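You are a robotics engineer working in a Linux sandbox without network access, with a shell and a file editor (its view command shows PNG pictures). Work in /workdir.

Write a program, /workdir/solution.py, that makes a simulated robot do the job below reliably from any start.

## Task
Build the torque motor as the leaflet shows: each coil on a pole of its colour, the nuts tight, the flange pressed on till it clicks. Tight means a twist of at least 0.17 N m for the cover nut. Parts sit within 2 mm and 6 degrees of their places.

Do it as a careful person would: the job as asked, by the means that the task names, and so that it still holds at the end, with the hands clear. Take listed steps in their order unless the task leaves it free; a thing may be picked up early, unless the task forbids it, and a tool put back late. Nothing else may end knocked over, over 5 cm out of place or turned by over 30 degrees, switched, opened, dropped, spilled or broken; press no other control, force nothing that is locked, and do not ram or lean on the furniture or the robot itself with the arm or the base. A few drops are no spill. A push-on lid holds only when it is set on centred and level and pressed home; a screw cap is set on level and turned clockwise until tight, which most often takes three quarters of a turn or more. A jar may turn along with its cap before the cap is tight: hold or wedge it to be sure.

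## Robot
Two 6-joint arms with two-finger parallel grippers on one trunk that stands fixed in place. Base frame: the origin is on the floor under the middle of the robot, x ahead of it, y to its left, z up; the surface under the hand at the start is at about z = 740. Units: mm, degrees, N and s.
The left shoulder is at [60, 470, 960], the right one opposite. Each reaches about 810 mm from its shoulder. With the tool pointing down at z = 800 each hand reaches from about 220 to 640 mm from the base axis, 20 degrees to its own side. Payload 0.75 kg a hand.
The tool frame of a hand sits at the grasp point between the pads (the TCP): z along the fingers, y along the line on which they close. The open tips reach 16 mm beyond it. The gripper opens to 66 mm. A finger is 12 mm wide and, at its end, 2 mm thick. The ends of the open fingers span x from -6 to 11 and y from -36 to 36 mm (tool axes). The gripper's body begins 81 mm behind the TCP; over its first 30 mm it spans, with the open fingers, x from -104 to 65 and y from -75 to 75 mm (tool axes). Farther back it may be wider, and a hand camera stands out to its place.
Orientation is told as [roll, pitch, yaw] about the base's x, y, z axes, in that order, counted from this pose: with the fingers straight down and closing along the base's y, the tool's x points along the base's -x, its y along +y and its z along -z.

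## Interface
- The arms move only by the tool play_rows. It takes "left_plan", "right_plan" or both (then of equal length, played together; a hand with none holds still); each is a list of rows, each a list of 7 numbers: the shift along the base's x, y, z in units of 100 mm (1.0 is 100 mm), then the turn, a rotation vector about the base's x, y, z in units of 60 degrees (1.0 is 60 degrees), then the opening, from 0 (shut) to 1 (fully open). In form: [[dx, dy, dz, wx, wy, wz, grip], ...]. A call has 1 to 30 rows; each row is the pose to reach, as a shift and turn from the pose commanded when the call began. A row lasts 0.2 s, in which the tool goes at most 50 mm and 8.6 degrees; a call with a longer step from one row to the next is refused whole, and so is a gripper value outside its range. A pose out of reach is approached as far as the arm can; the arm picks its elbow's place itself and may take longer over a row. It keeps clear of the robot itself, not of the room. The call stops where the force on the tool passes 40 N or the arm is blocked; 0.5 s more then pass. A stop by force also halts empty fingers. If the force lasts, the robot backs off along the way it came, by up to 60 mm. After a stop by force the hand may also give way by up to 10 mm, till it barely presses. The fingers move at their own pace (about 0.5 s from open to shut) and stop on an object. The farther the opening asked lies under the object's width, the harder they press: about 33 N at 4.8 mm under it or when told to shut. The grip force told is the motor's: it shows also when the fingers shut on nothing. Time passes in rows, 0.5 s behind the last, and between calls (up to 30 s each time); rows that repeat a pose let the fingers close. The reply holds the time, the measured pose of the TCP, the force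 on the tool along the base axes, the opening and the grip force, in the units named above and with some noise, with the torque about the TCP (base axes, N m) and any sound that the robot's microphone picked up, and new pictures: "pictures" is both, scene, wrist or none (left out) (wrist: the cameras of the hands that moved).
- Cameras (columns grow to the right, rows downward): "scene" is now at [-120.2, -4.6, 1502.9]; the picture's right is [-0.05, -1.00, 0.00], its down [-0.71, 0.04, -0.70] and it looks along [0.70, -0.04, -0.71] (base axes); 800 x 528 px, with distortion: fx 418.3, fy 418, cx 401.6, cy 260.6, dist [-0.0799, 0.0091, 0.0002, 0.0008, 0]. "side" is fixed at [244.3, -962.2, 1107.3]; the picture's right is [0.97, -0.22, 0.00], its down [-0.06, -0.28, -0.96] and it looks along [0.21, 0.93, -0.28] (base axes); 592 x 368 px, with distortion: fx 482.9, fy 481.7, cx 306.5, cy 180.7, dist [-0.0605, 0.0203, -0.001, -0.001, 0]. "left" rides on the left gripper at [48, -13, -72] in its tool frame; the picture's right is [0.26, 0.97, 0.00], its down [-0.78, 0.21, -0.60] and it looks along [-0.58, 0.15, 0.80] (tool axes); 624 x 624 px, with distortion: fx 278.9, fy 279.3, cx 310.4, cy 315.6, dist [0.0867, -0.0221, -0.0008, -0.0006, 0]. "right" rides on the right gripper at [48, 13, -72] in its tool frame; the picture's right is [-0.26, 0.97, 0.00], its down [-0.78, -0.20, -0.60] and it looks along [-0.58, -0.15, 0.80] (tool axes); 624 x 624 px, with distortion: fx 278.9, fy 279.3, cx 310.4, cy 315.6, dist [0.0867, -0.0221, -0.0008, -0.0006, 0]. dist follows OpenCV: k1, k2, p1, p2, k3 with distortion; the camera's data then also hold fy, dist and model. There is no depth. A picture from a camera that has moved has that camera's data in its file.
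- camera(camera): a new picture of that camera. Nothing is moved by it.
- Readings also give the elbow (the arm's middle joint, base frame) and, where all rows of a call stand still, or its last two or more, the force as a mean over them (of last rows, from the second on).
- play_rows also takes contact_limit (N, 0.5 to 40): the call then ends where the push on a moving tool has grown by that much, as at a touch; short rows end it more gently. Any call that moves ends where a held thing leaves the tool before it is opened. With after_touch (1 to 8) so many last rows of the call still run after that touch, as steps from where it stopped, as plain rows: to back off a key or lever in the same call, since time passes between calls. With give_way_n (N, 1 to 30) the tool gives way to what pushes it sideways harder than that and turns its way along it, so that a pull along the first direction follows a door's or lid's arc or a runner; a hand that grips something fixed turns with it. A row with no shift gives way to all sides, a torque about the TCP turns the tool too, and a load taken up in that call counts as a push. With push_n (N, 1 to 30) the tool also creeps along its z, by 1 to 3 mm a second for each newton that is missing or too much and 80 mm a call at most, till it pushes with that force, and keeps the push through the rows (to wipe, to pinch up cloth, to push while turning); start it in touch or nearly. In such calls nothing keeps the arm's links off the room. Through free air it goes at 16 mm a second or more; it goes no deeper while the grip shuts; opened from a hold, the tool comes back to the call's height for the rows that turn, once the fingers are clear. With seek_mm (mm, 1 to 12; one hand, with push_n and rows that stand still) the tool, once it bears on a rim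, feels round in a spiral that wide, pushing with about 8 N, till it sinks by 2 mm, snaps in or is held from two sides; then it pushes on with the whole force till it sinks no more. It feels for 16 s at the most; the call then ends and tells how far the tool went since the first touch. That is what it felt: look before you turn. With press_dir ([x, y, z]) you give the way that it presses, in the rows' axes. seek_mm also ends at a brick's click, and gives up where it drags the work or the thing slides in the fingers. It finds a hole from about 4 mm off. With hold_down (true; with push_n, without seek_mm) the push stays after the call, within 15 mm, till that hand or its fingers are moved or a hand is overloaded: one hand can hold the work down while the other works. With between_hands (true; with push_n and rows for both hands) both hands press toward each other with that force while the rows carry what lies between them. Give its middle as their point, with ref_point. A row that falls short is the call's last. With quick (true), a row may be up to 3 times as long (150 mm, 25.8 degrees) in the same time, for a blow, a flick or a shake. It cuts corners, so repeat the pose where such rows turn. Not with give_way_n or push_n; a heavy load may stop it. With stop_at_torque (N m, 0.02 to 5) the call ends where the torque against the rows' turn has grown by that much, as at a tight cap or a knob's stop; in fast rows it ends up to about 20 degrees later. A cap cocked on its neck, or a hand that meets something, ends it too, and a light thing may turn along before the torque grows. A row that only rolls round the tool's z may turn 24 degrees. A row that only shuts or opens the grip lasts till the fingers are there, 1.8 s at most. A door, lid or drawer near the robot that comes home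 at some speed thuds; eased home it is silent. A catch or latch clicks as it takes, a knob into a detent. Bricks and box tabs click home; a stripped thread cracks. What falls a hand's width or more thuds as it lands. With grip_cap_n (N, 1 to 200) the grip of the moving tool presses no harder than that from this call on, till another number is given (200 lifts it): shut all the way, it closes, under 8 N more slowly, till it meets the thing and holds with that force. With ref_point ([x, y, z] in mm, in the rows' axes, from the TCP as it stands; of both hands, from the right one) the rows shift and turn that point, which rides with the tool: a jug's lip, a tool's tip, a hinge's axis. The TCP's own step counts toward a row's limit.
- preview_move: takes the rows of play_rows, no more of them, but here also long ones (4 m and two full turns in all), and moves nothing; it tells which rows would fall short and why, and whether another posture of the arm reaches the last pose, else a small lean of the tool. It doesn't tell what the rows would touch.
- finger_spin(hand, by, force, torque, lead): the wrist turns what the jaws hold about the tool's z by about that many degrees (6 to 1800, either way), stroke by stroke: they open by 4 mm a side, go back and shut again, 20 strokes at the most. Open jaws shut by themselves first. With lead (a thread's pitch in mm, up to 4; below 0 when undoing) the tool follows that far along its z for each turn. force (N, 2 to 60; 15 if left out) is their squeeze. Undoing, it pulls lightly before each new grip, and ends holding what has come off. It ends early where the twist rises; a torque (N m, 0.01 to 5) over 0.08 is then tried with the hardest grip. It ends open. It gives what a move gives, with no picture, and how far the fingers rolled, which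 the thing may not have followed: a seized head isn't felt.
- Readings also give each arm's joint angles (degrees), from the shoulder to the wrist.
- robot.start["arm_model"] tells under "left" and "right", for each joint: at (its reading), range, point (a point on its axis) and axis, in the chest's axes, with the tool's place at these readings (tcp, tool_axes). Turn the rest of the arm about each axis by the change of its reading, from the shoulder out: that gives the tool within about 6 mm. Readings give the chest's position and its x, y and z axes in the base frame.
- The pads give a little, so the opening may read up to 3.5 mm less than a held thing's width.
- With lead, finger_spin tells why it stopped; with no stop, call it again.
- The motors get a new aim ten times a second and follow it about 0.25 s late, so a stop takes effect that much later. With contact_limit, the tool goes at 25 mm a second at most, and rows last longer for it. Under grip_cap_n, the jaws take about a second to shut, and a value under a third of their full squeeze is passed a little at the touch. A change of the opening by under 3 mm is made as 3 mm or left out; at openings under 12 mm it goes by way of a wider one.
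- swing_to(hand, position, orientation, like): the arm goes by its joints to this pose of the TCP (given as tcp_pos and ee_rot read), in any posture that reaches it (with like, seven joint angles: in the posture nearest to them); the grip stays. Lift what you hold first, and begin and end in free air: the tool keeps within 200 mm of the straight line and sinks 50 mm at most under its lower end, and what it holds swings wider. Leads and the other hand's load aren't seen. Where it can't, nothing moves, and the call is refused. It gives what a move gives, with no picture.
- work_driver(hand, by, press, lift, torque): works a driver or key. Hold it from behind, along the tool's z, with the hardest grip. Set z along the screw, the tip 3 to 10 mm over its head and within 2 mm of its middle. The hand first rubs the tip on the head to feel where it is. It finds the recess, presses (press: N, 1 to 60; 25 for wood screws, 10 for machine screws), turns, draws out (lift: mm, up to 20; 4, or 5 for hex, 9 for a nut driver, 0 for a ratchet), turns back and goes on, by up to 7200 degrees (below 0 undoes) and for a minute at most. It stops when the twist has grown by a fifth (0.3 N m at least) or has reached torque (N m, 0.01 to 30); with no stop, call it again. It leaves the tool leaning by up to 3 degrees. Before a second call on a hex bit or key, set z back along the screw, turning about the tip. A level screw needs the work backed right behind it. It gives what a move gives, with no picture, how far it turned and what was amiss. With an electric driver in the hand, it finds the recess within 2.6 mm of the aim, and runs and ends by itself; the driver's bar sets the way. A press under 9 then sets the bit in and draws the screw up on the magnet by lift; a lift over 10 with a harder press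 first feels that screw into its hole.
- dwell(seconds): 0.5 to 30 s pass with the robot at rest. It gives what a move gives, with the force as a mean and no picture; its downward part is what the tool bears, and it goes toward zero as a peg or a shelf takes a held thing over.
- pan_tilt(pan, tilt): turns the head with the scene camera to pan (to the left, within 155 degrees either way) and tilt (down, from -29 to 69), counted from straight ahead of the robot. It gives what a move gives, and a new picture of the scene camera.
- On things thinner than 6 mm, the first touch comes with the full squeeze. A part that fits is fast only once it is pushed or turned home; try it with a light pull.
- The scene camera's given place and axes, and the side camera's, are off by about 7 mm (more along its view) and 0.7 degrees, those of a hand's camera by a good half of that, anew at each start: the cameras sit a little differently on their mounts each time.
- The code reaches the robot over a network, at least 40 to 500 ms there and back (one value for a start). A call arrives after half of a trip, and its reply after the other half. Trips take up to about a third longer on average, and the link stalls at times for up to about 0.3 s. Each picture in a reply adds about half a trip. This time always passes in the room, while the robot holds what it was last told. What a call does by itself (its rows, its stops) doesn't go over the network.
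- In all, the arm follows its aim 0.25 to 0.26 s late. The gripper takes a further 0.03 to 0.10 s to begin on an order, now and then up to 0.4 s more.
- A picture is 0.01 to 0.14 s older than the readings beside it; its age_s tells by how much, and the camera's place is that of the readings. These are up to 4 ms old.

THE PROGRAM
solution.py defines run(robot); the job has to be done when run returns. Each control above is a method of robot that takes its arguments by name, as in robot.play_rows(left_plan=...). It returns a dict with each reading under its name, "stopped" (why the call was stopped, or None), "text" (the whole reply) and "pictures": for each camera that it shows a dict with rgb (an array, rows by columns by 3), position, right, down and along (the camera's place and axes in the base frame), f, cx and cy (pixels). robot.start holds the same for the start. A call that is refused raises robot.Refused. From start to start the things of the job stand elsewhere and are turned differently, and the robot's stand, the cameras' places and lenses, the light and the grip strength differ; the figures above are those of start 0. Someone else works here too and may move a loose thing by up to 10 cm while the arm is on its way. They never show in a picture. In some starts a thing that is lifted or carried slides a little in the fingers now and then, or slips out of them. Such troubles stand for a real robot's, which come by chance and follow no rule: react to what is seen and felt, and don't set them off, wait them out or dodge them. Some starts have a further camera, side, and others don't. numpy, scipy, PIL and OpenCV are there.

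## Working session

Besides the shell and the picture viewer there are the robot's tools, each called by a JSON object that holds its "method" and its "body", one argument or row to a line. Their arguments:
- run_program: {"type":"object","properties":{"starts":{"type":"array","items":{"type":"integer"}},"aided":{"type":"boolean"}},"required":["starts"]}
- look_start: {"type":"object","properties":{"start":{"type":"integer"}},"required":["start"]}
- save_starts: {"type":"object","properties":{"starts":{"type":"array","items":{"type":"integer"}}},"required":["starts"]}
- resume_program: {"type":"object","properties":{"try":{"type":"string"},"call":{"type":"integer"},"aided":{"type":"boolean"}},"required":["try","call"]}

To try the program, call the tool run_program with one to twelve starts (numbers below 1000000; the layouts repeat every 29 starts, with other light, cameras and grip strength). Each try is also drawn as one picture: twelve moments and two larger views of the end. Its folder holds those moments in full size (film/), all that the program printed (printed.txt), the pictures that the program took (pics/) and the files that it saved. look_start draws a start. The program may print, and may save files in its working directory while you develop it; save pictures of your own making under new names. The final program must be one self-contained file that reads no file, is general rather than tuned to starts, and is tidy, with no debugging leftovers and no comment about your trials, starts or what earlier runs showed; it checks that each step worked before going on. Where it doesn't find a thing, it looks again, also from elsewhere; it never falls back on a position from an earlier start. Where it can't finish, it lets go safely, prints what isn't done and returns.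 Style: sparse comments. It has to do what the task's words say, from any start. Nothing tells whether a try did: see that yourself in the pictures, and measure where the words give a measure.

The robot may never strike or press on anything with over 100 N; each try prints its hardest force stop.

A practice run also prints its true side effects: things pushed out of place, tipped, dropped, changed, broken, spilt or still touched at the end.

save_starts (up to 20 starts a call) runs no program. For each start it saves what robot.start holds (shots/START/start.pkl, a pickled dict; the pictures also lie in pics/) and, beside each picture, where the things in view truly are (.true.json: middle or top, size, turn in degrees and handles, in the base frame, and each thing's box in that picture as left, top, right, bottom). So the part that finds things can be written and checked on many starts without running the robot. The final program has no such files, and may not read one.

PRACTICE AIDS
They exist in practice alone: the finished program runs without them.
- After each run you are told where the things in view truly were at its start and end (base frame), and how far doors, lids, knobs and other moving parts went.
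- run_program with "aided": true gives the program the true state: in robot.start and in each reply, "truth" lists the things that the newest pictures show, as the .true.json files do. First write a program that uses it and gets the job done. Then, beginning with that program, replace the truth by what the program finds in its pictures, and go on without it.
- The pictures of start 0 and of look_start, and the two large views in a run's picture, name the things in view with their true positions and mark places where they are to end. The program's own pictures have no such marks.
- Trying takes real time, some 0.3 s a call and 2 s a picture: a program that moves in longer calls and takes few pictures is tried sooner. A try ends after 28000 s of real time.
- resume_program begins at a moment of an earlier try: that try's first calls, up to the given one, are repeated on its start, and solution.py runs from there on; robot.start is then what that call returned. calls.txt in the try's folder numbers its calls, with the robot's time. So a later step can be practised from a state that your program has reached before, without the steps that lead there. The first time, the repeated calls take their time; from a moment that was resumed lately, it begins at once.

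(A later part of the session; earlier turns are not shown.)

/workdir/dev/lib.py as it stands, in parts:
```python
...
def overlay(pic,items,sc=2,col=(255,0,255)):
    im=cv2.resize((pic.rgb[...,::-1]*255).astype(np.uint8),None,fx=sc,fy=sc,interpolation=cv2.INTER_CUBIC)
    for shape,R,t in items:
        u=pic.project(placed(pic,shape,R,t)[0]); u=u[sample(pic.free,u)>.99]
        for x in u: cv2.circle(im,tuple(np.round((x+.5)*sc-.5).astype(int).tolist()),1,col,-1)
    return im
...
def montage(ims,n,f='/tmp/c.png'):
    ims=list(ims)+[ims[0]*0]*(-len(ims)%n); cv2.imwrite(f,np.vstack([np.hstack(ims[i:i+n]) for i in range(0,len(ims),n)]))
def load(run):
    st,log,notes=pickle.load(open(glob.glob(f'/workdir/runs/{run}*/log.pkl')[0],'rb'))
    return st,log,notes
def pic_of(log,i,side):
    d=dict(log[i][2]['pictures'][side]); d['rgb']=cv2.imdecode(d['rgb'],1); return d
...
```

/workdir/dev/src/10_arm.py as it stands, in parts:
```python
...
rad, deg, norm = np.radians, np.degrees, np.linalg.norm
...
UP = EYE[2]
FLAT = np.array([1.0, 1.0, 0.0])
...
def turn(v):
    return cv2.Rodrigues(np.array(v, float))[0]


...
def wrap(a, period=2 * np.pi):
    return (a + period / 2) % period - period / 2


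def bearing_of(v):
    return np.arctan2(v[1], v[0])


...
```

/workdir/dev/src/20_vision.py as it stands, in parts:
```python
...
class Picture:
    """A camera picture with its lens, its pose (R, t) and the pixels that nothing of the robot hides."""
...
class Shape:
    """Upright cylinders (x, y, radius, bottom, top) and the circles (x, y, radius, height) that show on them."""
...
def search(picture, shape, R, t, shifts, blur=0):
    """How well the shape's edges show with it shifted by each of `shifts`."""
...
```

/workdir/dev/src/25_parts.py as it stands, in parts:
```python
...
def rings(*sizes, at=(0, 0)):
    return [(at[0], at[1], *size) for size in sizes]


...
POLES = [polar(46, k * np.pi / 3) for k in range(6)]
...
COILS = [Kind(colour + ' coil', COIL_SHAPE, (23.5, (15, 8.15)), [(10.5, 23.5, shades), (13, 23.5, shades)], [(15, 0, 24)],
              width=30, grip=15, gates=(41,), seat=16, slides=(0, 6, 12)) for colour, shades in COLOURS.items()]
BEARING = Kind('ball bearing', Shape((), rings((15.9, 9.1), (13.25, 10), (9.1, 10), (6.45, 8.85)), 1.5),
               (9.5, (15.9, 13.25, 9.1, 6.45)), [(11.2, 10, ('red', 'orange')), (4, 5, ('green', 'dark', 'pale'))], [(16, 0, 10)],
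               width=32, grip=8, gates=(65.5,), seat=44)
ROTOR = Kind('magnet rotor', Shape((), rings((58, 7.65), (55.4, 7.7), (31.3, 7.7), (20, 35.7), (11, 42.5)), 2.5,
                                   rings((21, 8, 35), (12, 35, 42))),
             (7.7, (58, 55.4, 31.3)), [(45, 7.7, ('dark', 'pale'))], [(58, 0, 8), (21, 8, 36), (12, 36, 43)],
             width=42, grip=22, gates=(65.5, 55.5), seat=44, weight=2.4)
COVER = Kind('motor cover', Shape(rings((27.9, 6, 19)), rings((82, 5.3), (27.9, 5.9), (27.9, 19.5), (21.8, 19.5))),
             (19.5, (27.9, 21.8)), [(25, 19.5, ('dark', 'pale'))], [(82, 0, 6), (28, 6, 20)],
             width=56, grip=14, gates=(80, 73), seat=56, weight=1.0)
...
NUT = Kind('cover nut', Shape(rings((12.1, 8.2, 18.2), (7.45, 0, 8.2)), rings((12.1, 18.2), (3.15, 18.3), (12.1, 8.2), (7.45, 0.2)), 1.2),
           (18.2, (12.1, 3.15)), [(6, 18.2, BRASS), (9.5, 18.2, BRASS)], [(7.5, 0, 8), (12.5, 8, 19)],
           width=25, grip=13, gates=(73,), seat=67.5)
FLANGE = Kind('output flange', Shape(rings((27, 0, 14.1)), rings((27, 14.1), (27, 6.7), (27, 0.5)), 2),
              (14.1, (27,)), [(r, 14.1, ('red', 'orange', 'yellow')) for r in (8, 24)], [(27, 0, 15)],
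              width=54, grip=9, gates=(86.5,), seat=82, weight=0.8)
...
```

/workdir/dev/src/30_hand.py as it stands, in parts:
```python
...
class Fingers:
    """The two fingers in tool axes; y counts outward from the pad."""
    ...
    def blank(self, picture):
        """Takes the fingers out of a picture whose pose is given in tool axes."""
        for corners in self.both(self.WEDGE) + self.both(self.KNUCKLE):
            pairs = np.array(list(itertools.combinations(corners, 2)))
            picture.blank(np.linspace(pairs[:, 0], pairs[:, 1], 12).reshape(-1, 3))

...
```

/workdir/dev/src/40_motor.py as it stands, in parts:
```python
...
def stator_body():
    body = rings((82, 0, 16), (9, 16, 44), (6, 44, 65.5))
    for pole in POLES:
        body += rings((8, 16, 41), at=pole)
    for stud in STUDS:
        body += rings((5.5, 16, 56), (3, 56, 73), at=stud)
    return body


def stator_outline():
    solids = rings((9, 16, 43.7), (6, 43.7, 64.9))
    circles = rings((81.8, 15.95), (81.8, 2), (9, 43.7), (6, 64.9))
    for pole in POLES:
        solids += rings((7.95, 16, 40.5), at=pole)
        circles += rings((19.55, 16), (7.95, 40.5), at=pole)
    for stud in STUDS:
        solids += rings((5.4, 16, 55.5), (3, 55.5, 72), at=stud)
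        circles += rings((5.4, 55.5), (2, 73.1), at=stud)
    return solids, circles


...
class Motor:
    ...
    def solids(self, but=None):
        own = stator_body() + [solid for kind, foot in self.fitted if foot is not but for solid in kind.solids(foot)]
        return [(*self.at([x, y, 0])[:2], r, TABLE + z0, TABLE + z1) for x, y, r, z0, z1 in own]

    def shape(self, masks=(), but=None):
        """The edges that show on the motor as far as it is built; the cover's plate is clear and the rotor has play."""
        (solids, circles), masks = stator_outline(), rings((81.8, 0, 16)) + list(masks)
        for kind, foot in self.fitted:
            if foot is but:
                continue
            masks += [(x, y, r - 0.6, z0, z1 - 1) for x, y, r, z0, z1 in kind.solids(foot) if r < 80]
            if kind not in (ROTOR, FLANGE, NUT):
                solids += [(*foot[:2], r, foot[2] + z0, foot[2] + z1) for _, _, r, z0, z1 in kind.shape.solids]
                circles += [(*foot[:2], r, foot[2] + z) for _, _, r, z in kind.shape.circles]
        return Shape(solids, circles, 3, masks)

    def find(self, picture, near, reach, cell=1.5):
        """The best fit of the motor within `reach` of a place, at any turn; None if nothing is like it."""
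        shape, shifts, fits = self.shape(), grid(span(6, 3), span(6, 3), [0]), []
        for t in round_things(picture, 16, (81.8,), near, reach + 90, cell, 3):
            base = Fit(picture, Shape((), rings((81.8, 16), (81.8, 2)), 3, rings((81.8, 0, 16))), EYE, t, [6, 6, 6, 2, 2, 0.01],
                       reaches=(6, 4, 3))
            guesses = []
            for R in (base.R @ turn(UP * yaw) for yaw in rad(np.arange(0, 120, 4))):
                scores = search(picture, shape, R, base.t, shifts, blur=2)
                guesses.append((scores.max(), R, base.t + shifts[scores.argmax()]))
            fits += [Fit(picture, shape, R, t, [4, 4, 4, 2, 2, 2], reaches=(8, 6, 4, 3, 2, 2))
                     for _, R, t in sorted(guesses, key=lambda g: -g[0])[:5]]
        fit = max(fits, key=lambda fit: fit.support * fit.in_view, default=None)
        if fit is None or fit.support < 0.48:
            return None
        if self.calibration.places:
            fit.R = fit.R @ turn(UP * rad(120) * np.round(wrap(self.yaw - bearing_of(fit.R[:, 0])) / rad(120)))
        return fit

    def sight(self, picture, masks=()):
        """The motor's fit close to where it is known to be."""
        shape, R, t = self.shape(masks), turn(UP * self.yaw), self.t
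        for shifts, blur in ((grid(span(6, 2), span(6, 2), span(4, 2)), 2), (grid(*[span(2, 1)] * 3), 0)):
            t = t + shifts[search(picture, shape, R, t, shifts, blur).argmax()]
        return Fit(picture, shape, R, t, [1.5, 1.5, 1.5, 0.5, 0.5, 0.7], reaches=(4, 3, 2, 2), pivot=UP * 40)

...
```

```bash
cd /workdir; cat > dev/calls.py <<'E'
exec(open('/workdir/dev/lib.py').read())
st,log,notes=load(sys.argv[1]); side=sys.argv[2]; base=int(sys.argv[5]) if len(sys.argv)>5 else 0
np.set_printoptions(precision=1)
for i in range(int(sys.argv[3])-1-base,int(sys.argv[4])-base):
    name,kw,r,arms=log[i]; rows=kw.get(side+'_plan'); q=deg(arms[side=='right'][0])
    print(i+1+base,name[:5],(len(rows),np.array(rows[-1][:3])*100,round(rows[-1][6],2)) if rows else '','P',np.array(r[side+'_tcp_pos']),'F',np.array(r[side+'_force']).round().astype(int),'q',q,r[side+'_opening'],'STOP' if r.get('stopped') else '',r.get('heard',''))
E
python dev/calls.py 022_start11 left 246 285 | sed 's/array//g; s/  */ /g'; awk '/^\[23[5-9] /,/^\[250 /' runs/022_start11/out.txt | cut -c1-190 | head -20
```

```text
246 play_ (1, ([-5.4, -7.2, 0.4]), 0.0) P [573.7 1.7 799.7] F [ 5 -4 4] q [42.9 60.1 49.7 -3.8 32.2 6. ] 28.7 
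247 play_ (2, ([ 6.4, 6.4, -0.5]), 0.0) P [575. 2.7 799.3] F [-9 6 6] q [42.6 60.1 49.7 -2.7 32.1 4.9] 28.7 
248 play_ (2, ([-5.6, -6.9, -0.3]), 0.0) P [574.9 1.4 798.3] F [ 8 -5 4] q [42.8 60.1 50.3 -3.3 30.9 5.8] 28.7 
249 play_ (2, ([ 6.3, 6.4, -1. ]), 0.0) P [575.8 1.9 798.1] F [-10 6 6] q [42.5 60.1 50.3 -2.2 30.7 4.7] 28.7 
250 play_ (2, ([-5.6, -6.9, -0.1]), 0.0) P [575.6 0.2 798.3] F [ 6 -6 6] q [42.7 60.1 50.5 -2.8 29.9 5.5] 28.7 
251 play_ (2, ([ 6.2, 6.4, -0.1]), 0.0) P [575.9 0.5 798.2] F [-1 -1 7] q [42.6 60.1 50.6 -1.9 29.8 4.5] 28.7 
252 play_ (2, ([-5.6, -7. , 0.2]), 0.0) P [576.1 0.6 798.1] F [-4 6 7] q [42.6 60.1 50.5 -2.6 29.8 5.3] 28.7 
253 play_ (2, ([ 6.4, 6.3, -0.1]), 0.0) P [576.9 -0.1 797.3] F [ 5 -5 7] q [42.5 60.1 51.1 -1.9 28.5 4.5] 29.0 
254 play_ (2, ([-6. , -6.7, -1. ]), 0.0) P [576.9 0.1 797.2] F [3 0 8] q [42.6 60.1 51.1 -2.6 28.5 5.4] 29.0 
255 play_ (1, ([ 4.8, 1.2, 39.1]), 0.0) P [574.1 1.6 799.9] F [ 20 -19 -9] q [42.5 59.4 51.5 -1.5 29.7 2.9] 29.0 
256 play_ (1, ([ -0.7, 1.2, -13.1]), 0.0) P [573.5 2.1 799.9] F [ 7 -8 -4] q [42.5 59.4 51.5 -1.6 30.1 2.3] 29.0 
257 play_ (1, ([ -4.4, 3.5, -23.6]), 0.0) P [573.5 2. 800. ] F [ 7 -6 5] q [42.5 59.3 51.6 -1.5 29.9 2.2] 29.0 
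258 play_ (2, ([ 2.7, 3.8, -2.8]), 0.0) P [573.9 1.9 799.6] F [ 5 -7 5] q [42.5 59.3 51.8 -1.1 29.4 1.8] 29.0 
259 play_ (2, ([-5.7, -6.9, -0.3]), 0.0) P [574.1 1.7 799.2] F [ 8 -6 5] q [42.5 59.3 52.1 -1.6 28.9 2.4] 29.0 
260 play_ (2, ([ 6.2, 6.4, -0.4]), 0.0) P [574.8 1.7 798.7] F [ 1 -4 6] q [42.4 59.4 52.1 -1.1 28.5 1.8] 29.0 
261 play_ (2, ([-5.6, -7. , -0.5]), 0.0) P [574.7 0.5 797.8] F [2 0 6] q [42.6 59.5 52.2 -1.9 28. 2.8] 29.0 
262 play_ (2, ([ 6.5, 6.1, -0.9]), 0.0) P [575.3 1. 795.3] F [ 3 -5 4] q [42.5 59.7 52.3 -1.4 27.6 2.2] 29.0 
263 play_ (2, ([-1.2, -6.2, 0.1]), 0.0) P [576. 1.1 789.7] F [-18 18 5] q [43. 61.3 49.6 -5.1 30.4 7.3] 29.0 
264 play_ (2, ([ 0.9, 1. , -6.1]), 0.0) P [575.8 1. 787.2] F [-14 12 6] q [43. 61.6 49.4 -5.1 30.3 7.3] 29.0 
265 play_ (2, ([ 0.3, -0.3, -2.2]), 0.0) P [576.1 0.5 784.8] F [-27 25 9] q [43. 62.1 48.8 -5. 30.7 7.2] 29.0 
266 play_ (2, ([ 0.5, -0.5, -2.1]), 0.0) P [576.1 0.5 784. ] F [ 7 -8 4] q [43. 62.3 48.5 -4.9 31. 7.1] 29.0 STOP 
267 swing P [575.9 0.6 783.8] F [-6 6 0] q [43. 62.3 48.5 -4.9 31.1 7.1] 29.0 
268 play_ (6, ([ -3.7, 3.4, -24.3]), 0.0) P [575.9 0.7 782.6] F [-7 8 9] q [43. 62.3 48.9 -5. 30.4 7.1] 29.0 
269 play_ (2, ([ 2.2, -2.1, 2.8]), 0.0) P [576. 0.6 782.3] F [-20 19 9] q [43. 62.3 48.8 -4.9 30.4 7.1] 29.0 
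270 play_ (1, ([-1.9, 1.8, -0.1]), 0.0) P [575.9 0.7 782.1] F [ 2 -2 6] q [43. 62.3 48.9 -5. 30.4 7.1] 29.0 
271 play_ (2, ([ 1.9, -1.8, -0.4]), 0.0) P [576. 0.7 781.6] F [-4 4 9] q [43. 62.3 49. -5.1 30.1 7.2] 29.0 
272 play_ (1, ([ 0.9, 4.4, -2. ]), 0.0) P [575.8 0.8 780.1] F [-8 6 8] q [43. 62.3 49.5 -5. 29.4 7. ] 29.0 
273 play_ (2, ([-2.3, -4.9, 0.7]), 0.0) P [575.8 0.8 779.9] F [-21 21 8] q [43. 62.4 49.2 -5. 29.8 7. ] 29.0 
274 play_ (1, ([-4.5, 1. , -5. ]), 0.0) P [575.7 1. 779.8] F [-9 12 7] q [43. 62.4 49.2 -5.4 29.8 7.4] 29.0 
275 play_ (2, ([ 5.7, -0.5, 5.5]), 0.0) P [575.8 0.6 779. ] F [ 8 -10 3] q [43.1 62.6 49.1 -5.5 29.8 7.5] 29.0 STOP 
276 swing P [575.7 0.7 779. ] F [-13 11 0] q [43.1 62.6 49. -5.5 30. 7.5] 29.0 
277 play_ (6, ([ -0.8, 2.8, -18. ]), 0.0) P [575.9 0.7 778.8] F [-13 11 9] q [43. 62.7 48.9 -5.3 30. 7.3] 29.0 
278 play_ (1, ([-0.5, 3.8, -7.8]), 0.0) P [576.3 0.9 778.5] F [-11 7 12] q [43. 62.7 48.9 -5.1 29.9 6.9] 29.0 
279 play_ (2, ([ 0.4, -5. , 8.1]), 0.0) P [576.2 0.8 778. ] F [-20 19 9] q [43. 62.8 48.9 -5. 29.8 6.9] 29.0 
280 play_ (1, ([ -6.7, 1.1, -11.5]), 0.0) P [575.7 1.2 776.8] F [ 9 -6 7] q [43. 62.7 49.3 -5.4 29.4 7.3] 29.0 
281 play_ (5, ([10. , -4.3, 76.4]), 0.0) P [573.7 3.2 777.5] F [2 0 3] q [43. 62.1 50.2 -5.2 29.6 7.2] 29.0 STOP 
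282 swing P [573.6 3.3 777.3] F [ 8 -8 -1] q [43. 62.1 50.2 -5.3 29.6 7.2] 29.0 
283 play_ (12, ([ 4.3, -4.2, 49. ]), 0.0) P [571.7 5.1 779.7] F [ 18 -17 -21] q [42.9 62. 49.1 -4.5 32.6 6.6] 28.7 
284 play_ (1, ([0., 0., 0.]), 0.0) P [571.7 5.1 780.2] F [ 18 -17 -22] q [42.9 62. 49. -4.5 32.7 6.6] 28.7 
285 play_ (4, ([-4.4, 4.3, 1.5]), 0.0) P [571.9 5.3 781. ] F [ 11 -10 0] q [42.9 61.8 49.2 -4.5 32.6 6.6] 28.7 STOP 
[235 387s]   settle 1.0 6 [-0.03  0.36  0.69] [-0.34 -0.33  0.04]
[235 387s]     hover 41 [ 0.3  -0.28 44.19] 
[236 388s]     press 7.2 [ 0.02  0.34 40.19] 
[237 389s]     press 6.2 [ 0.14  0.09 39.9 ] 
[243 395s]   settle 1.0 6 [-0.54  0.17 -0.4 ] [0.36 0.52 0.06]
[243 395s]     hover 41 [-0.67  1.98 43.1 ] 
[244 396s]     press 5.1 [-1.25  2.06 42.14] 
[245 397s]     press 4 [-1.07  1.98 42.17] 
[246 398s]     press 4 [-0.94  1.51 41.69] 
[247 399s]     press 4 [ 0.66  1.59 41.36] 
[248 400s]     press 4 [-0.11  0.37 40.46] 
[249 401s]     press 4 [ 0.91  0.2  40.33] 
[250 402s]     press 4 [-0.2  -1.31 40.6 ] 
```

```bash
cd /workdir; awk '/^\[6[0-9] /,/^\[120 /' runs/022_start25/out.txt | cut -c1-150 | head -60;  python dev/calls.py 022_start25 left 76 84 | sed 's/array//g; s/  */ /g'; python dev/calls.py 022_start25 left 110 116 | sed 's/array//g; s/  */ /g'
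```

```text
[61 114s]   locate red coil t [533.05 390.88 741.78] tilt [-0.52 -0.78] yaw 0.0 sup 0.81/226 ([530.0, 389.0, 752.0], -49.0, 0)
[61 114s]   plan red coil left lean 50 take -30 give -30 cost 66.1 [533.05 390.88] seat [-23.   -39.84   0.  ] cpu 0.1
[62 116s]   settle 0.7 0 [-0.98  0.04 -1.95] [ 0.05  0.19 -0.21]
[63 118s]   settle 0.7 0 [ 0.02  0.13 -0.86] [ 0.03  0.09 -0.23]
[67 128s]   held red coil t [619.58  -5.62 825.06] tilt [-0.26 -0.68] yaw 0.4 sup 0.78/160 ([616.0, -9.0, 837.0], -49.0, 0)
[67 128s]   sight motor stator t [574.07  -2.74 739.63] tilt [-0.09  0.5 ] yaw 109.4 sup 0.60/151 ([571.0, -4.0, 776.0], -11.0, 0)
[69 131s]   held red coil t [622.02 -12.4  790.1 ] tilt [-0.1   1.41] yaw -0.8 sup 0.61/160 ([618.0, -15.0, 802.0], -49.0, 0)
[69 131s]   sight motor stator t [574.02  -1.83 740.62] tilt [-0.2   0.06] yaw 109.4 sup 0.68/187 ([571.0, -4.0, 776.0], -11.0, 0)
[77 138s]   settle 0.2 8 [-0.1  -0.03 -0.08] [-0.19  0.01 -0.52]
[77 138s]     hover 41 [-0.52 -0.15 43.42] 
[78 139s]     press 6.4 [-0.07 -0.04 39.53] 
[79 140s]     press 5.5 [-0.61 -0.07 39.06] 
[80 142s] STOPPED stopped in row 2 (left hand): the force on the tool passed its limit at 40 N (the readings are from after the stop); the commanded
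[85 155s]   held red coil t [533.43 389.77 760.1 ] tilt [-0.66 -1.86] yaw -0.1 sup 0.71/159 ([536.0, 387.0, 771.0], -50.0, 1)
[91 163s] ===== red coil
[91 163s]   plan red coil left lean 50 take -30 give -30 cost 65.3 [531.22 390.69] seat [-23.   -39.84   0.  ] cpu 0.1
[93 167s]   locate red coil t [530.48 390.84 740.06] tilt [-0.23 -0.06] yaw 0.0 sup 0.80/228 ([534.0, 388.0, 752.0], -49.0, 0)
[93 167s]   plan red coil left lean 50 take -30 give -30 cost 65.3 [530.48 390.84] seat [-23.   -39.84   0.  ] cpu 0.1
[98 172s]   settle 1.1 4 [-1.41 -0.86 -0.67] [-0.22  0.38 -0.32]
[99 174s]   settle 0.9 0 [-0.7   0.62 -0.82] [ 0.13  0.14 -0.14]
[103 184s]   held red coil t [619.94  -7.7  829.58] tilt [-0.44 -0.23] yaw -0.0 sup 0.74/159 ([617.0, -11.0, 841.0], -49.0, 1)
[103 184s]   sight motor stator t [573.89  -1.86 740.33] tilt [-0.15 -0.  ] yaw 109.2 sup 0.66/144 ([571.0, -4.0, 776.0], -11.0, 0)
[105 187s]   held red coil t [618.68 -10.81 790.21] tilt [-0.41 -0.23] yaw -0.1 sup 0.62/160 ([615.0, -14.0, 802.0], -49.0, 1)
[105 187s]   sight motor stator t [574.23  -1.8  740.65] tilt [-0.27 -0.01] yaw 109.3 sup 0.73/199 ([571.0, -4.0, 776.0], -11.0, 0)
[111 193s]   settle 0.8 6 [-0.43 -0.05 -0.38] [-0.07  0.08  0.17]
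[111 193s]     hover 41 [-0.42  0.16 43.11] 
[112 194s]     press 6.1 [-0.37 -0.22 36.85] 
[112 194s]     enter 41 [-0.37 -0.22 36.85] True
[114 197s] STOPPED stopped in row 1 (left hand): the force on the tool passed its limit at 40 N (the readings are from after the stop); the commanded
[119 211s]   held red coil t [532.86 390.84 757.93] tilt [0.71 0.12] yaw 0.0 sup 0.74/161 ([536.0, 387.0, 769.0], -52.0, 1)
[125 218s] ===== red coil
[125 218s]   plan red coil left lean 50 take -30 give -30 cost 64.8 [531.8  389.66] seat [-23.   -39.84   0.  ] cpu 0.1
[127 222s]   locate red coil t [531.82 389.02 740.09] tilt [-0.13 -0.06] yaw -0.0 sup 0.80/225 ([536.0, 386.0, 752.0], -51.0, 0)
[127 222s]   plan red coil left lean 50 take -30 give -30 cost 64.8 [531.82 389.02] seat [-23.   -39.84   0.  ] cpu 0.1
[129 225s]   settle 0.4 1 [-0.4  -0.54  0.08] [-0.03 -0.25  0.14]
[132 228s]   settle 0.6 2 [-0.35 -0.45 -0.35] [ 0.13 -0.01  0.52]
[136 238s]   held red coil t [621.31 -10.35 831.2 ] tilt [-0.88 -0.46] yaw -0.9 sup 0.76/161 ([618.0, -13.0, 842.0], -52.0, 0)
[136 238s]   sight motor stator t [574.63  -2.8  739.27] tilt [0.17 0.43] yaw 109.3 sup 0.55/127 ([571.0, -5.0, 776.0], -11.0, 0)
[138 241s]   held red coil t [621.16 -13.85 793.37] tilt [-1.2  -0.77] yaw -0.8 sup 0.73/161 ([617.0, -17.0, 805.0], -52.0, 1)
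[138 241s]   sight motor stator t [573.91  -1.6  740.67] tilt [-0.17  0.05] yaw 109.3 sup 0.71/180 ([571.0, -5.0, 776.0], -11.0, 0)
[147 250s]   settle 0.7 8 [ 0.02 -0.47  0.79] [0.06 0.53 0.69]
[147 250s]     hover 41 [-0.97 -0.12 44.29] 
[148 251s]     press 7.3 [-0.12 -0.22 43.56] 
[149 252s]     press 9.6 [ 0.37 -0.09 40.88] 
[152 255s]   settle 0.6 3 [-0.35  0.05 -0.19] [0.18 0.12 0.35]
[152 255s]     hover 41 [ 1.52  1.14 43.31] 
[153 256s]     press 5.3 [ 2.5   0.9  42.07] 
[154 257s]     press 4 [ 1.87  0.37 41.79] 
[155 258s]     press 4 [ 1.69  0.43 41.61] 
[156 259s]     press 4 [ 1.08 -0.08 40.73] 
[157 261s]     press 4 [ 0.33  0.56 40.66] 
[158 262s]     press 4 [ 0.32 -1.27 40.47] 
[159 263s]     press 4 [-1.36  1.12 40.8 ] 
[160 264s]     press 4 [-0.62 -0.26 39.28] 
[161 266s]     press 4 [-0.95 -0.42 39.1 ] 
[162 267s]     press 4 [-1.   -0.72 39.21] 
[163 268s]     press 4 [-1.29 -0.57 38.73] 
[163 268s]     feel 41 [-1.29 -0.57 38.73] 
[171 276s]   settle 0.7 8 [0.08 0.32 0.13] [-0.13 -0.06  0.12]
[171 276s]     hover 41 [ 1.62  0.65 43.63] 
76 play_ (1, ([ -2.7, 2.7, -19.5]), 0.0) P [609.4 -13.4 804.6] F [ 9 -11 -4] q [ 44.4 65.8 43.1 -28.4 24.3 30.5] 28.9 
77 play_ (1, ([ 0.8, -1.5, 2.6]), 0.0) P [608.9 -14.3 804.6] F [-3 2 0] q [ 44.4 65.8 43. -27.8 24.2 29.7] 28.9 
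78 play_ (1, ([ -3.2, 3.5, -23.8]), 0.0) P [608.7 -14. 800.7] F [-16 18 8] q [ 44.4 66.2 43. -28.2 24. 30.2] 28.9 
79 play_ (1, ([-0.1, 0.2, -3. ]), 0.0) P [608.8 -14.4 800.2] F [-2 2 4] q [ 44.4 66.3 43. -28.3 23.7 30.3] 28.9 
80 play_ (2, ([ 2.9, -2.9, 40.9]), 0.0) P [608.8 -13.9 804.3] F [-1 2 3] q [ 44.5 65.6 43.6 -29. 23.7 30.9] 28.9 STOP 
81 swing P [609.3 -14.4 805.1] F [ 15 -18 -5] q [ 44.5 65.7 43.5 -29.5 23.5 31.6] 28.9 
82 play_ (8, ([ 0.7, -0.2, 46.9]), 0.0) P [608.3 -15.6 837.6] F [ 21 -23 -9] q [ 44.5 62.1 44.5 -26.3 25.5 27.8] 28.9 
83 play_ (30, ([-72.5, 384.3, 11.8]), 0.0) P [537.7 362.2 875.6] F [15 -1 -8] q [ 3. 18.6 119. 95.2 24.7 -120.4] 28.9 
84 play_ (8, ([ -10.4, 15.8, -109.2]), 0.0) P [530.5 380.1 782.2] F [ 3 -1 4] q [ 1. 32.9 122.1 129.3 31.8 -159. ] 28.9 
110 play_ (1, ([ 2. , -2. , 16.7]), 0.0) P [607.4 -14.5 802.5] F [-10 13 0] q [ 44.6 66.1 42.5 -27.7 25.2 30.1] 28.9 
111 play_ (1, ([ 0.4, -0.3, 0.4]), 0.0) P [607.8 -14.4 803. ] F [-9 11 0] q [ 44.6 66.1 42.5 -28.1 25.2 30.6] 28.9 
112 play_ (1, ([ -3.6, 3.4, -23.7]), 0.0) P [608.2 -14.2 796.8] F [-11 13 6] q [ 44.6 67.2 41.2 -27.7 25.9 30.5] 28.9 
113 play_ (2, ([ 1.3, 1. , -9.5]), 0.0) P [609.2 -14.5 796.3] F [-13 10 13] q [ 44.6 67.4 41. -27.9 25.5 31.2] 28.9 
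114 play_ (1, ([ 0.4, -1.4, 5. ]), 0.0) P [609.2 -14.4 795.9] F [ 8 -11 0] q [ 44.6 67.7 40.4 -27.5 26.3 31.1] 28.9 STOP 
115 swing P [609.1 -14.4 795.8] F [-1 0 -2] q [ 44.6 67.7 40.4 -27.4 26.3 31.1] 28.9 
116 play_ (8, ([ 0.1, 0.3, 44.2]), 0.0) P [609.1 -15.2 825.4] F [ 20 -22 -10] q [ 44.6 64.4 41.3 -25.4 28.1 28.7] 28.9 
```

```bash
cd /workdir; cat > dev/ins_stats.py <<'E'
import re,glob,sys
for f in sorted(glob.glob(f'runs/{sys.argv[1]}*/out.txt')):
    out=[]; cur=None
    for l in open(f):
        m=re.search(r'plan (\w+) (\w+) (\w)\w+ lean (\d+)',l)
        if m: plan=f'{m[2][:3]}{m[3].upper()}{m[4]}'
        if '=====' in l: n=0
        if re.search(r'\] +press [\d.]+ \[',l): n+=1
        m=re.search(r'enter [\d.]+ \[(.*)\] (\w+)',l)
        if m:
            v=[float(x) for x in m[1].split()]; out.append(f'{plan}:{n}'+('' if m[2]=='True' else 'X')+f'({v[0]:.1f},{v[1]:.1f})'); n=0
        m=re.search(r'sink \[(.*)\] (\w+)',l)
        if m and (n or m[2]!='True'): out[-1]+=f's{n}'+('' if m[2]=='True' else 'X'); n=0
        if 'STOPPED' in l: out.append('!')
    print(f.split('/')[1][4:],*out)
E
python dev/ins_stats.py 022
```

```text
start0 coiR0:2(-0.0,-0.2) coiL22:8(0.4,-0.2)s1 coiR28:1(0.1,-0.1) coiR0:2(-0.3,-0.4)s1 coiR16:2(-0.1,0.2)s1 ! coiL40:9(0.1,-0.1)s1 beaL34:7(0.2,-0.9)s2 rotR8:2(-2.2,-0.0) rotR8:18(-0.2,-0.5)s2 covR0:6(-1.5,0.5) covR0:7(-0.4,-0.1)s2 nutR16:2(0.3,0.2)s1
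start11 coiR16:2(0.6,-0.1)s1 coiL45:2(0.3,-0.2) coiR34:7(-0.6,-0.6)s1 coiR34:11(0.6,0.2) coiR16:9(0.6,-0.2)s1 coiL40:19(0.5,-0.6) ! !s5X ! !
start14 coiL28:10(-0.2,-0.7)s2 coiL28:2(-0.3,-0.0)s1 coiL22:2(0.4,-0.1)s1 coiL40:2(-0.1,-0.1)s2 coiL22:2(-0.0,0.2)s1 coiL40:6(1.5,-0.2) beaL28:7(-0.0,-0.5)s1 rotR45:9(-2.3,-1.0) rotR45:2(0.1,0.4)s2
start15 coiR22:9(0.0,-0.4)s2 coiR45:18(-0.1,-0.6)s1 coiR22:2(-0.1,0.1)s2 coiL50:11(0.1,0.2)s1 coiL45:1(0.0,0.1)s1 coiR34:2(0.1,-0.3)s2 beaR34:19(0.3,-0.7)s2 rotR50:2(-1.8,0.2) rotR50:19(-0.7,0.7)s3
start19 coiR40:2(0.5,-0.3) coiL45:9(-0.1,0.5)s2 coiR16:2(-0.4,0.0) coiR16:2(0.1,0.2)s1 coiR0:2(0.1,0.2)s1 coiR0:8(-0.2,-0.2)s1 beaR0:2(-0.3,0.4)s2 rotR0:2(-1.0,0.4) rotR0:2(-0.0,-0.0)s1 covR0:2(-0.5,0.1) covR0:1(-0.2,0.5) nutR8:6(-0.2,1.1)s1
start22 coiR22:2(0.3,-0.2)s1 coiR45:2(-0.2,-0.4)s2 coiR28:2(-0.1,-0.3)s1
start25 coiL34:1(-0.2,-0.6)s2 ! coiL50:1(-0.4,-0.2) ! coiL50:15(2.9,0.2) ! !s5X ! coiL50:20(-0.5,0.1) ! !s5X !
start28 coiR8:1(-0.1,0.1)s1 coiL16:1(0.5,-0.1) coiL8:1(-0.1,0.1)s1 ! coiL22:1(-0.0,0.3)s1 coiL16:1(0.1,0.0)s1 coiL22:2(-0.3,-0.0) beaL16:2(0.5,-0.9) rotR34:2(-2.0,-1.5) rotR34:2(0.2,0.1)s1
```

```bash
cd /workdir; awk '/^\[18[5-9] /,/^\[215 /' runs/022_start0/out.txt | cut -c1-170 | head -24; python dev/calls.py 022_start0 left 189 200 | sed 's/array//g; s/  */ /g'; awk '/^\[4[3-9][0-9] /' runs/022_start0/out.txt | cut -c1-170 | tail -32 | head -24
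```

```text
[185 304s]   sight motor stator t [464.92 -82.47 740.33] tilt [ 0.17 -0.11] yaw 23.0 sup 0.73/708 ([466.0, -78.0, 776.0], -96.0, 0)
[185 304s] measured blue coil 16.0 [-0.23 -0.   -0.15] tilt 0.3 sup 0.71/165
[185 304s] ===== blue coil
[185 304s]   plan blue coil left lean 40 take -40 give -50 cost 27.8 [599.39  77.18] seat [46.  0.  0.] cpu 0.2
[188 316s]   locate blue coil t [599.3   75.94 740.52] tilt [-0.25 -0.7 ] yaw 0.0 sup 0.81/222 ([597.0, 82.0, 752.0], -95.0, 0)
[188 316s]   plan blue coil left lean 40 take -40 give -50 cost 26.8 [599.3   75.94] seat [46.  0.  0.] cpu 0.2
[189 319s]   settle 0.6 0 [ 0.11 -0.83  2.14] [-0.06 -0.33 -0.08]
[192 322s]   settle 0.8 2 [0.65 0.38 0.91] [-0.08 -0.33  0.32]
[194 325s] STOPPED stopped in row 3 (left hand): the held thing left the tool; the commanded pose is now the measured one
[200 334s]   map + [('blue coil', 589, 64)] - []
[200 334s] ===== blue coil
[200 334s]   plan blue coil left lean 40 take -40 give -50 cost 26.7 [588.7   63.93] seat [46.  0.  0.] cpu 0.2
[202 340s]   locate blue coil t [590.49  64.07 740.46] tilt [-0.43 -0.59] yaw 0.0 sup 0.78/224 ([588.0, 70.0, 752.0], -93.0, 0)
[202 340s]   plan blue coil left lean 40 take -40 give -50 cost 26.8 [590.49  64.07] seat [46.  0.  0.] cpu 0.2
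[203 342s]   settle 1.0 0 [-1.35  0.57 -1.41] [0.08 0.42 0.01]
[207 346s]   settle 0.8 3 [ 0.63 -0.57  0.37] [-0.19 -0.09  0.09]
[211 352s]   held blue coil t [506.39 -61.18 828.14] tilt [ 0.12 -0.63] yaw -9.7 sup 0.77/159 ([506.0, -56.0, 840.0], -103.0, 0)
[211 352s]   sight motor stator t [465.05 -82.55 740.27] tilt [ 0.09 -0.15] yaw 23.1 sup 0.78/493 ([466.0, -78.0, 776.0], -96.0, 0)
[213 355s]   held blue coil t [507.83 -66.09 790.18] tilt [-0.21 -0.43] yaw -10.0 sup 0.78/160 ([508.0, -61.0, 802.0], -103.0, 0)
[213 355s]   sight motor stator t [465.36 -82.47 740.21] tilt [ 0.13 -0.1 ] yaw 23.1 sup 0.69/516 ([466.0, -78.0, 776.0], -96.0, 0)
[219 361s]   settle 0.8 6 [-0.33 -0.23 -0.06] [-0.16 -0.27  0.18]
[219 361s]     hover 41 [-0.21 -0.67 43.44] 
[220 362s]     press 6.4 [-0.78  0.15 40.29] 
[221 363s]     press 6.3 [-0.06 -0.59 39.75] 
189 play_ (3, ([ -1.3, -2.2, -12.8]), 0.64) P [594.9 85. 783.7] F [ 5 -3 4] q [ 34.9 53.2 67.4 8.1 20.8 -13. ] 41.6 
190 play_ (3, ([ 4.7, 0.1, -16.7]), 0.64) P [592.9 85.6 760.9] F [-17 11 6] q [ 34.9 55.7 67.1 9.6 19.3 -14.5] 41.6 
191 play_ (1, ([-2.2, 0.1, -2.4]), 0.64) P [595.3 85.8 761.9] F [-5 4 4] q [ 34.8 55.7 67. 8.8 18.6 -13.4] 41.6 
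192 play_ (1, ([-0.3, 0. , -0.5]), 0.64) P [595.3 86.1 761.5] F [-5 4 5] q [ 34.8 55.8 67. 8.5 18.6 -13.2] 41.6 
193 play_ (1, ([0., 0., 0.]), 0.0) P [595. 86.3 761.3] F [-7 6 5] q [ 34.8 55.8 67.1 8.5 18.6 -13.2] 28.7 
194 play_ (3, ([ 4.4, -2.1, 53.4]), 0.0) P [595.6 86.1 786.3] F [0 1 0] q [ 34.9 52.9 67.6 7.4 20.9 -11.9] 0.0 STOP 
195 swing P [596. 85.6 786.8] F [ 9 -5 -2] q [ 34.9 52.9 67.6 7.5 20.7 -12. ] 0.0 
196 play_ (1, ([0., 0., 0.]), 0.0) P [595.9 85.2 786.9] F [ 7 -5 -2] q [ 34.9 52.9 67.6 7.7 20.6 -12.2] 0.0 
197 play_ (1, ([0., 0., 0.]), 0.53) P [595.9 85.2 787. ] F [-2 2 0] q [ 34.9 52.9 67.6 7.6 20.6 -12.2] 35.0 
198 play_ (5, ([ 2.2, -1.8, 56.5]), 0.53) P [596. 84.9 826.3] F [ 2 0 -8] q [ 34.9 48.8 67.3 6.3 25.1 -10.7] 35.0 
199 play_ (10, ([-70.8, 51.9, 107.5]), 1.0) P [532.7 134.8 939. ] F [-2 2 -8] q [35.5 38. 57.3 -0.3 70.5 -1.5] 66.1 
200 play_ (1, ([0., 0., 0.]), 1.0) P [532.6 134.7 939.7] F [ 0 2 -7] q [35.5 37.9 57.2 -0.3 70.5 -1.5] 66.1 
[432 637s]   settle 0.7 3 [ 0.34 -0.05  0.81] [-0.07  0.02 -0.11]
[436 644s]   held cover nut t [532.31 -93.34 839.83] tilt [-0.08 -0.69] yaw -19.8 sup 0.80/83 ([534.0, -89.0, 849.0], -92.0, 0)
[436 644s]   sight motor stator t [464.46 -81.18 739.67] tilt [-0.03 -0.01] yaw 22.7 sup 0.62/222 ([465.0, -78.0, 776.0], -96.0, 0)
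[438 646s]   held cover nut t [534.68 -91.48 823.04] tilt [ 0.28 -1.31] yaw -19.9 sup 0.83/83 ([536.0, -87.0, 832.0], -92.0, 1)
[438 646s]   sight motor stator t [464.22 -81.59 740.09] tilt [-0.17  0.11] yaw 22.8 sup 0.64/182 ([465.0, -78.0, 776.0], -96.0, 0)
[445 653s]   settle 0.9 6 [ 0.03 -0.01  1.31] [-0.06  0.02 -0.88]
[445 653s]     hover 73 [ 0.57  0.13 76.81] 
[446 654s]     press 7.8 [ 0.51  0.36 72.11] 
[447 655s]     press 6.1 [ 0.34  0.24 70.03] 
[447 655s]     enter 73 [ 0.34  0.24 70.03] True
[448 656s]     press 4 [-0.21 -0.05 67.52] 
[448 656s]     sink [-0.21 -0.05 67.52] True
[452 661s]   sight motor stator t [464.09 -81.43 740.42] tilt [-0.17  0.08] yaw 23.3 sup 0.57/178 ([465.0, -78.0, 776.0], -96.0, 0)
[452 661s] measured cover nut 67.5 [-0.41 -0.45 -0.41] tilt 1.1 sup 0.84/122
[452 661s] stroke right 16 [110.69 -33.31]
[454 664s]   sight motor stator t [464.62 -81.22 739.8 ] tilt [0.05 0.02] yaw 23.6 sup 0.54/173 ([465.0, -78.0, 776.0], -96.0, 0)
[454 664s] measured cover nut 67.5 [-0.81 -0.81  0.08] tilt 0.8 sup 0.88/124
[458 671s]   sight motor stator t [464.76 -81.31 740.21] tilt [0.   0.13] yaw 22.9 sup 0.32/385 ([465.0, -78.0, 776.0], -96.0, 0)
[458 671s] TROUBLE Trouble the motor is not where it was
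[461 675s] stroke right 16 [110.69 -33.31]
[463 681s]   sight motor stator t [464.25 -81.26 739.72] tilt [0.02 0.01] yaw 23.3 sup 0.54/170 ([465.0, -78.0, 776.0], -96.0, 0)
[463 681s] measured cover nut 67.5 [-0.49 -0.74  0.17] tilt 0.8 sup 0.94/126
[467 688s]   sight motor stator t [464.62 -81.55 740.26] tilt [-0.08 -0.05] yaw 23.2 sup 0.30/387 ([465.0, -78.0, 776.0], -96.0, 0)
[467 688s] TROUBLE Trouble the motor is not where it was
```

```bash
cd /workdir; cat >> dev/lib.py <<'E'
ALL=COILS+[BEARING,ROTOR,COVER,NUT,FLANGE]
def snap(run,call):
    calls=[int(f.split('_')[-1][:-4]) for f in glob.glob(f'/workdir/runs/{run}/snap_*.pkl')]; c=max(x for x in calls if x<=call)
    class _In(pickle.Unpickler):
        def persistent_load(self,p): return None if p[0]=='robot' else globals()[p[1]] if p[0]=='class' else next(k for k in ALL if k.name==p[1])
        def find_class(self,m,n): return globals()[n] if m.startswith('<') else super().find_class(m,n)
    return _In(open(f'/workdir/runs/{run}/snap_{c}.pkl','rb')).load()
def picture_of(w,log,note):
    i,tag,idx,u,R,t,pR,pt,sup=note; hand=w.hands[idx[1]=='right']; p=Picture(pic_of(log,*idx)); p.R,p.t=hand.mount
    Fingers(log[idx[0]][2][idx[1]+'_opening']).blank(p); p.R,p.t=pR,pt; return p
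E
python - <<'E'
def sub(f,old,new,n=1):
    s=open(f).read(); assert s.count(old)>=1,(f,old); assert n!=1 or s.count(old)==1,(f,old,s.count(old)); open(f,'w').write(s.replace(old,new))
f='/workdir/dev/src/40_motor.py'
s=open(f).read(); a=s.index("    def shape(self"); b=s.index("    def find(self")
s=s[:a]+'''    def has(self, kind):
        return sum(k is kind for k, _ in self.fitted)

    def shape(self, masks=(), but=None):
        """The edges that show well on the motor as far as it is built. The cover's plate is milky but hides nothing."""
        (solids, circles), masks = stator_outline(poles=not self.has(ROTOR)), rings((81.8, 0, 16)) + list(masks)
        showing = [COVER, NUT] if self.has(COVER) else [ROTOR] if self.has(ROTOR) else COILS + [BEARING]
        for kind, foot in self.fitted:
            if foot is not but:
                masks += [(x, y, r - 0.6, z0, z1 - 1) for x, y, r, z0, z1 in kind.solids(foot) if r < 80]
            if foot is not but and kind in showing:
                solids += [(*foot[:2], r, foot[2] + z0, foot[2] + z1) for _, _, r, z0, z1 in kind.shape.solids]
                circles += [(*foot[:2], r, foot[2] + z) for _, _, r, z in kind.shape.circles]
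        return Shape(solids, circles, 3, masks)

'''+s[b:]; open(f,'w').write(s)
sub(f,"def stator_outline():","def stator_outline(poles):")
sub(f,'''    for pole in POLES:
        solids += rings((7.95''','''    for pole in POLES if poles else ():
        solids += rings((7.95''')
E
cat > /tmp/t3.py <<'E'
exec(open('/workdir/dev/lib.py').read())
ims=[]
for run in sys.argv[1:]:
    st,log,notes=load(run); rot=None
    for k,n in enumerate(notes):
        if n[1]=='measure magnet rotor': m=notes[k-1]; rot=((n[5]-m[5])@m[4])*FLAT
        if rot is None or 'sight' not in n[1]: continue
        w=snap(run,n[0]-1)
        if not w.motor.has(ROTOR): continue
        for kind,foot in w.motor.fitted:
            if kind is ROTOR: foot+=rot
        p=picture_of(w,log,n); h=notes[k-1] if notes[k-1][0]==n[0] and 'held' in notes[k-1][1] else notes[k+1] if k+1<len(notes) and notes[k+1][0]==n[0] else None
        masks=[]
        if h: 
            kind=next(x for x in ALL if x.name in h[1]); masks=[s for s in kind.solids((h[5]-w.motor.t)@turn(UP*w.motor.yaw),1) if s[2]<80]
        f=w.motor.sight(p,masks); print(run,n[0],h and h[1],'old',n[5]-w.motor.t,f'{deg(wrap(bearing_of(n[4][:,0])-w.motor.yaw)):.1f} {n[8]:.2f} new',f.t-w.motor.t,f'{deg(wrap(bearing_of(f.R[:,0])-w.motor.yaw)):.1f} {f.support:.2f}/{f.count}')
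        ims.append(cv2.resize(overlay(p,[(w.motor.shape(masks),f.R,f.t)]),(500,500),interpolation=cv2.INTER_AREA))
montage(ims[::max(1,len(ims)//9)][:9],3)
E
python /tmp/t3.py 022_start0 022_start19 022_start14 022_start15 022_start28 | sed 's/  */ /g'
```

```text
022_start0 381 held motor cover old [-0.01 -0. -0.03] 0.1 0.52 new [-0.11 -0.09 -0.66] 0.0 0.72/338
022_start0 383 held motor cover old [-0.15 0.25 -0.17] 0.0 0.48 new [-0.23 0.18 -0.69] 0.1 0.68/340
022_start0 424 measure motor cover old [-0.19 -0.03 0.05] 0.0 0.52 new [-0.22 -0.19 -0.41] -0.0 0.72/495
022_start0 436 held cover nut old [ 0.36 0.98 -0.33] -0.4 0.62 new [ 0.35 0.97 -0.31] -0.4 0.61/206
022_start0 438 held cover nut old [0.12 0.58 0.09] -0.3 0.64 new [0.13 0.6 0.08] -0.3 0.62/168
022_start0 452 measure cover nut old [-0.01 0.73 0.42] 0.2 0.57 new [-0.01 0.72 0.44] 0.2 0.54/163
022_start0 454 measure cover nut old [ 0.53 0.94 -0.2 ] 0.4 0.54 new [0.35 0.45 0.35] 0.2 0.55/158
022_start0 458 None old [0.66 0.86 0.21] -0.3 0.32 new [0.7 0.87 0.18] -0.3 0.54/224
022_start0 463 measure cover nut old [ 0.16 0.9 -0.28] 0.2 0.54 new [ 0.16 0.89 -0.25] 0.2 0.55/155
022_start0 467 None old [0.53 0.62 0.26] 0.0 0.30 new [0.53 0.6 0.26] 0.1 0.52/221
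022_start0 472 measure cover nut old [-0.28 0.71 -0.44] -0.1 0.57 new [-0.31 0.72 -0.43] -0.1 0.58/159
022_start0 476 None old [0.43 0.49 0.32] 0.4 0.32 new [0.38 0.49 0.35] 0.0 0.50/219
022_start19 348 held motor cover old [-0.11 0.42 -0.02] 0.1 0.40 new [-0.36 0.42 -0.82] 0.2 0.59/348
022_start19 350 held motor cover old [-0.1 0.4 0.12] 0.0 0.44 new [-0.32 0.42 -0.58] 0.2 0.60/343
022_start19 364 measure motor cover old [-0.09 0.63 0.22] 0.0 0.48 new [-0.29 0.72 -0.42] -0.0 0.68/499
022_start19 373 held cover nut old [-0. 0.66 0.3 ] -0.2 0.50 new [-0.02 0.69 0.31] -0.2 0.52/240
022_start19 375 held cover nut old [0.17 0.79 0.32] -0.2 0.45 new [0.15 0.81 0.34] -0.2 0.47/189
022_start19 401 measure cover nut old [ 1.7 0.36 -1.33] -0.9 0.38 new [ 1.67 0.3 -1.3 ] -0.8 0.38/203
022_start19 403 measure cover nut old [0.08 1. 0.52] -0.5 0.49 new [0.13 1.08 0.53] -0.5 0.51/239
022_start19 407 None old [-0.36 0.89 0.33] -0.8 0.32 new [-0.43 1.04 0.27] 0.2 0.46/194
022_start19 412 measure cover nut old [ 1.68 0.44 -1.42] -0.8 0.40 new [0.27 1.12 0.4 ] -0.4 0.48/229
022_start19 416 None old [-0.34 1.15 0.11] -0.2 0.34 new [-0.38 1.2 0.12] -0.1 0.45/197
022_start19 421 measure cover nut old [0.23 1.09 0.62] -0.4 0.48 new [0.24 1.11 0.63] -0.4 0.50/236
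022_start19 425 None old [-0.48 1.13 0.15] -0.6 0.31 new [-0.54 1.14 0.16] 0.6 0.45/191
022_start14 306 held motor cover old [ 6.49 2.31 -6.46] 0.1 0.23 new [-0.82 0.28 -0.82] 0.6 0.64/263
022_start14 323 held motor cover old [ 6.66 5.84 -2.47] -0.4 0.21 new [-0.51 0.13 -0.79] 0.5 0.69/258
022_start14 342 held motor cover old [ 6.84 2.24 -5.51] -0.1 0.23 new [-0.72 -0.04 -0.78] 0.5 0.68/251
022_start15 410 held motor cover old [ 5.99 6.11 -3.56] -0.3 0.12 new [-0.22 -0.11 -0.23] 0.2 0.64/288
022_start15 427 held motor cover old [ 5. 4. -3.9] 0.1 0.13 new [-0.2 -0.37 -0.3 ] 0.3 0.67/282
022_start15 444 held motor cover old [0.41 0.37 0.12] -0.2 0.23 new [-0.45 -0.25 -0.45] 0.3 0.68/278
022_start28 306 held motor cover old [ 1.09 6.64 -5.81] -0.7 0.21 new [-0.15 -0.02 -0.45] 0.1 0.64/319
022_start28 323 held motor cover old [ 0.76 3.42 -2.76] 0.2 0.21 new [-0.12 -0.17 -0.38] 0.1 0.63/306
022_start28 342 held motor cover old [ 1. 4. -2.84] -0.1 0.20 new [-0.25 -0.03 -0.33] 0.1 0.66/316
```

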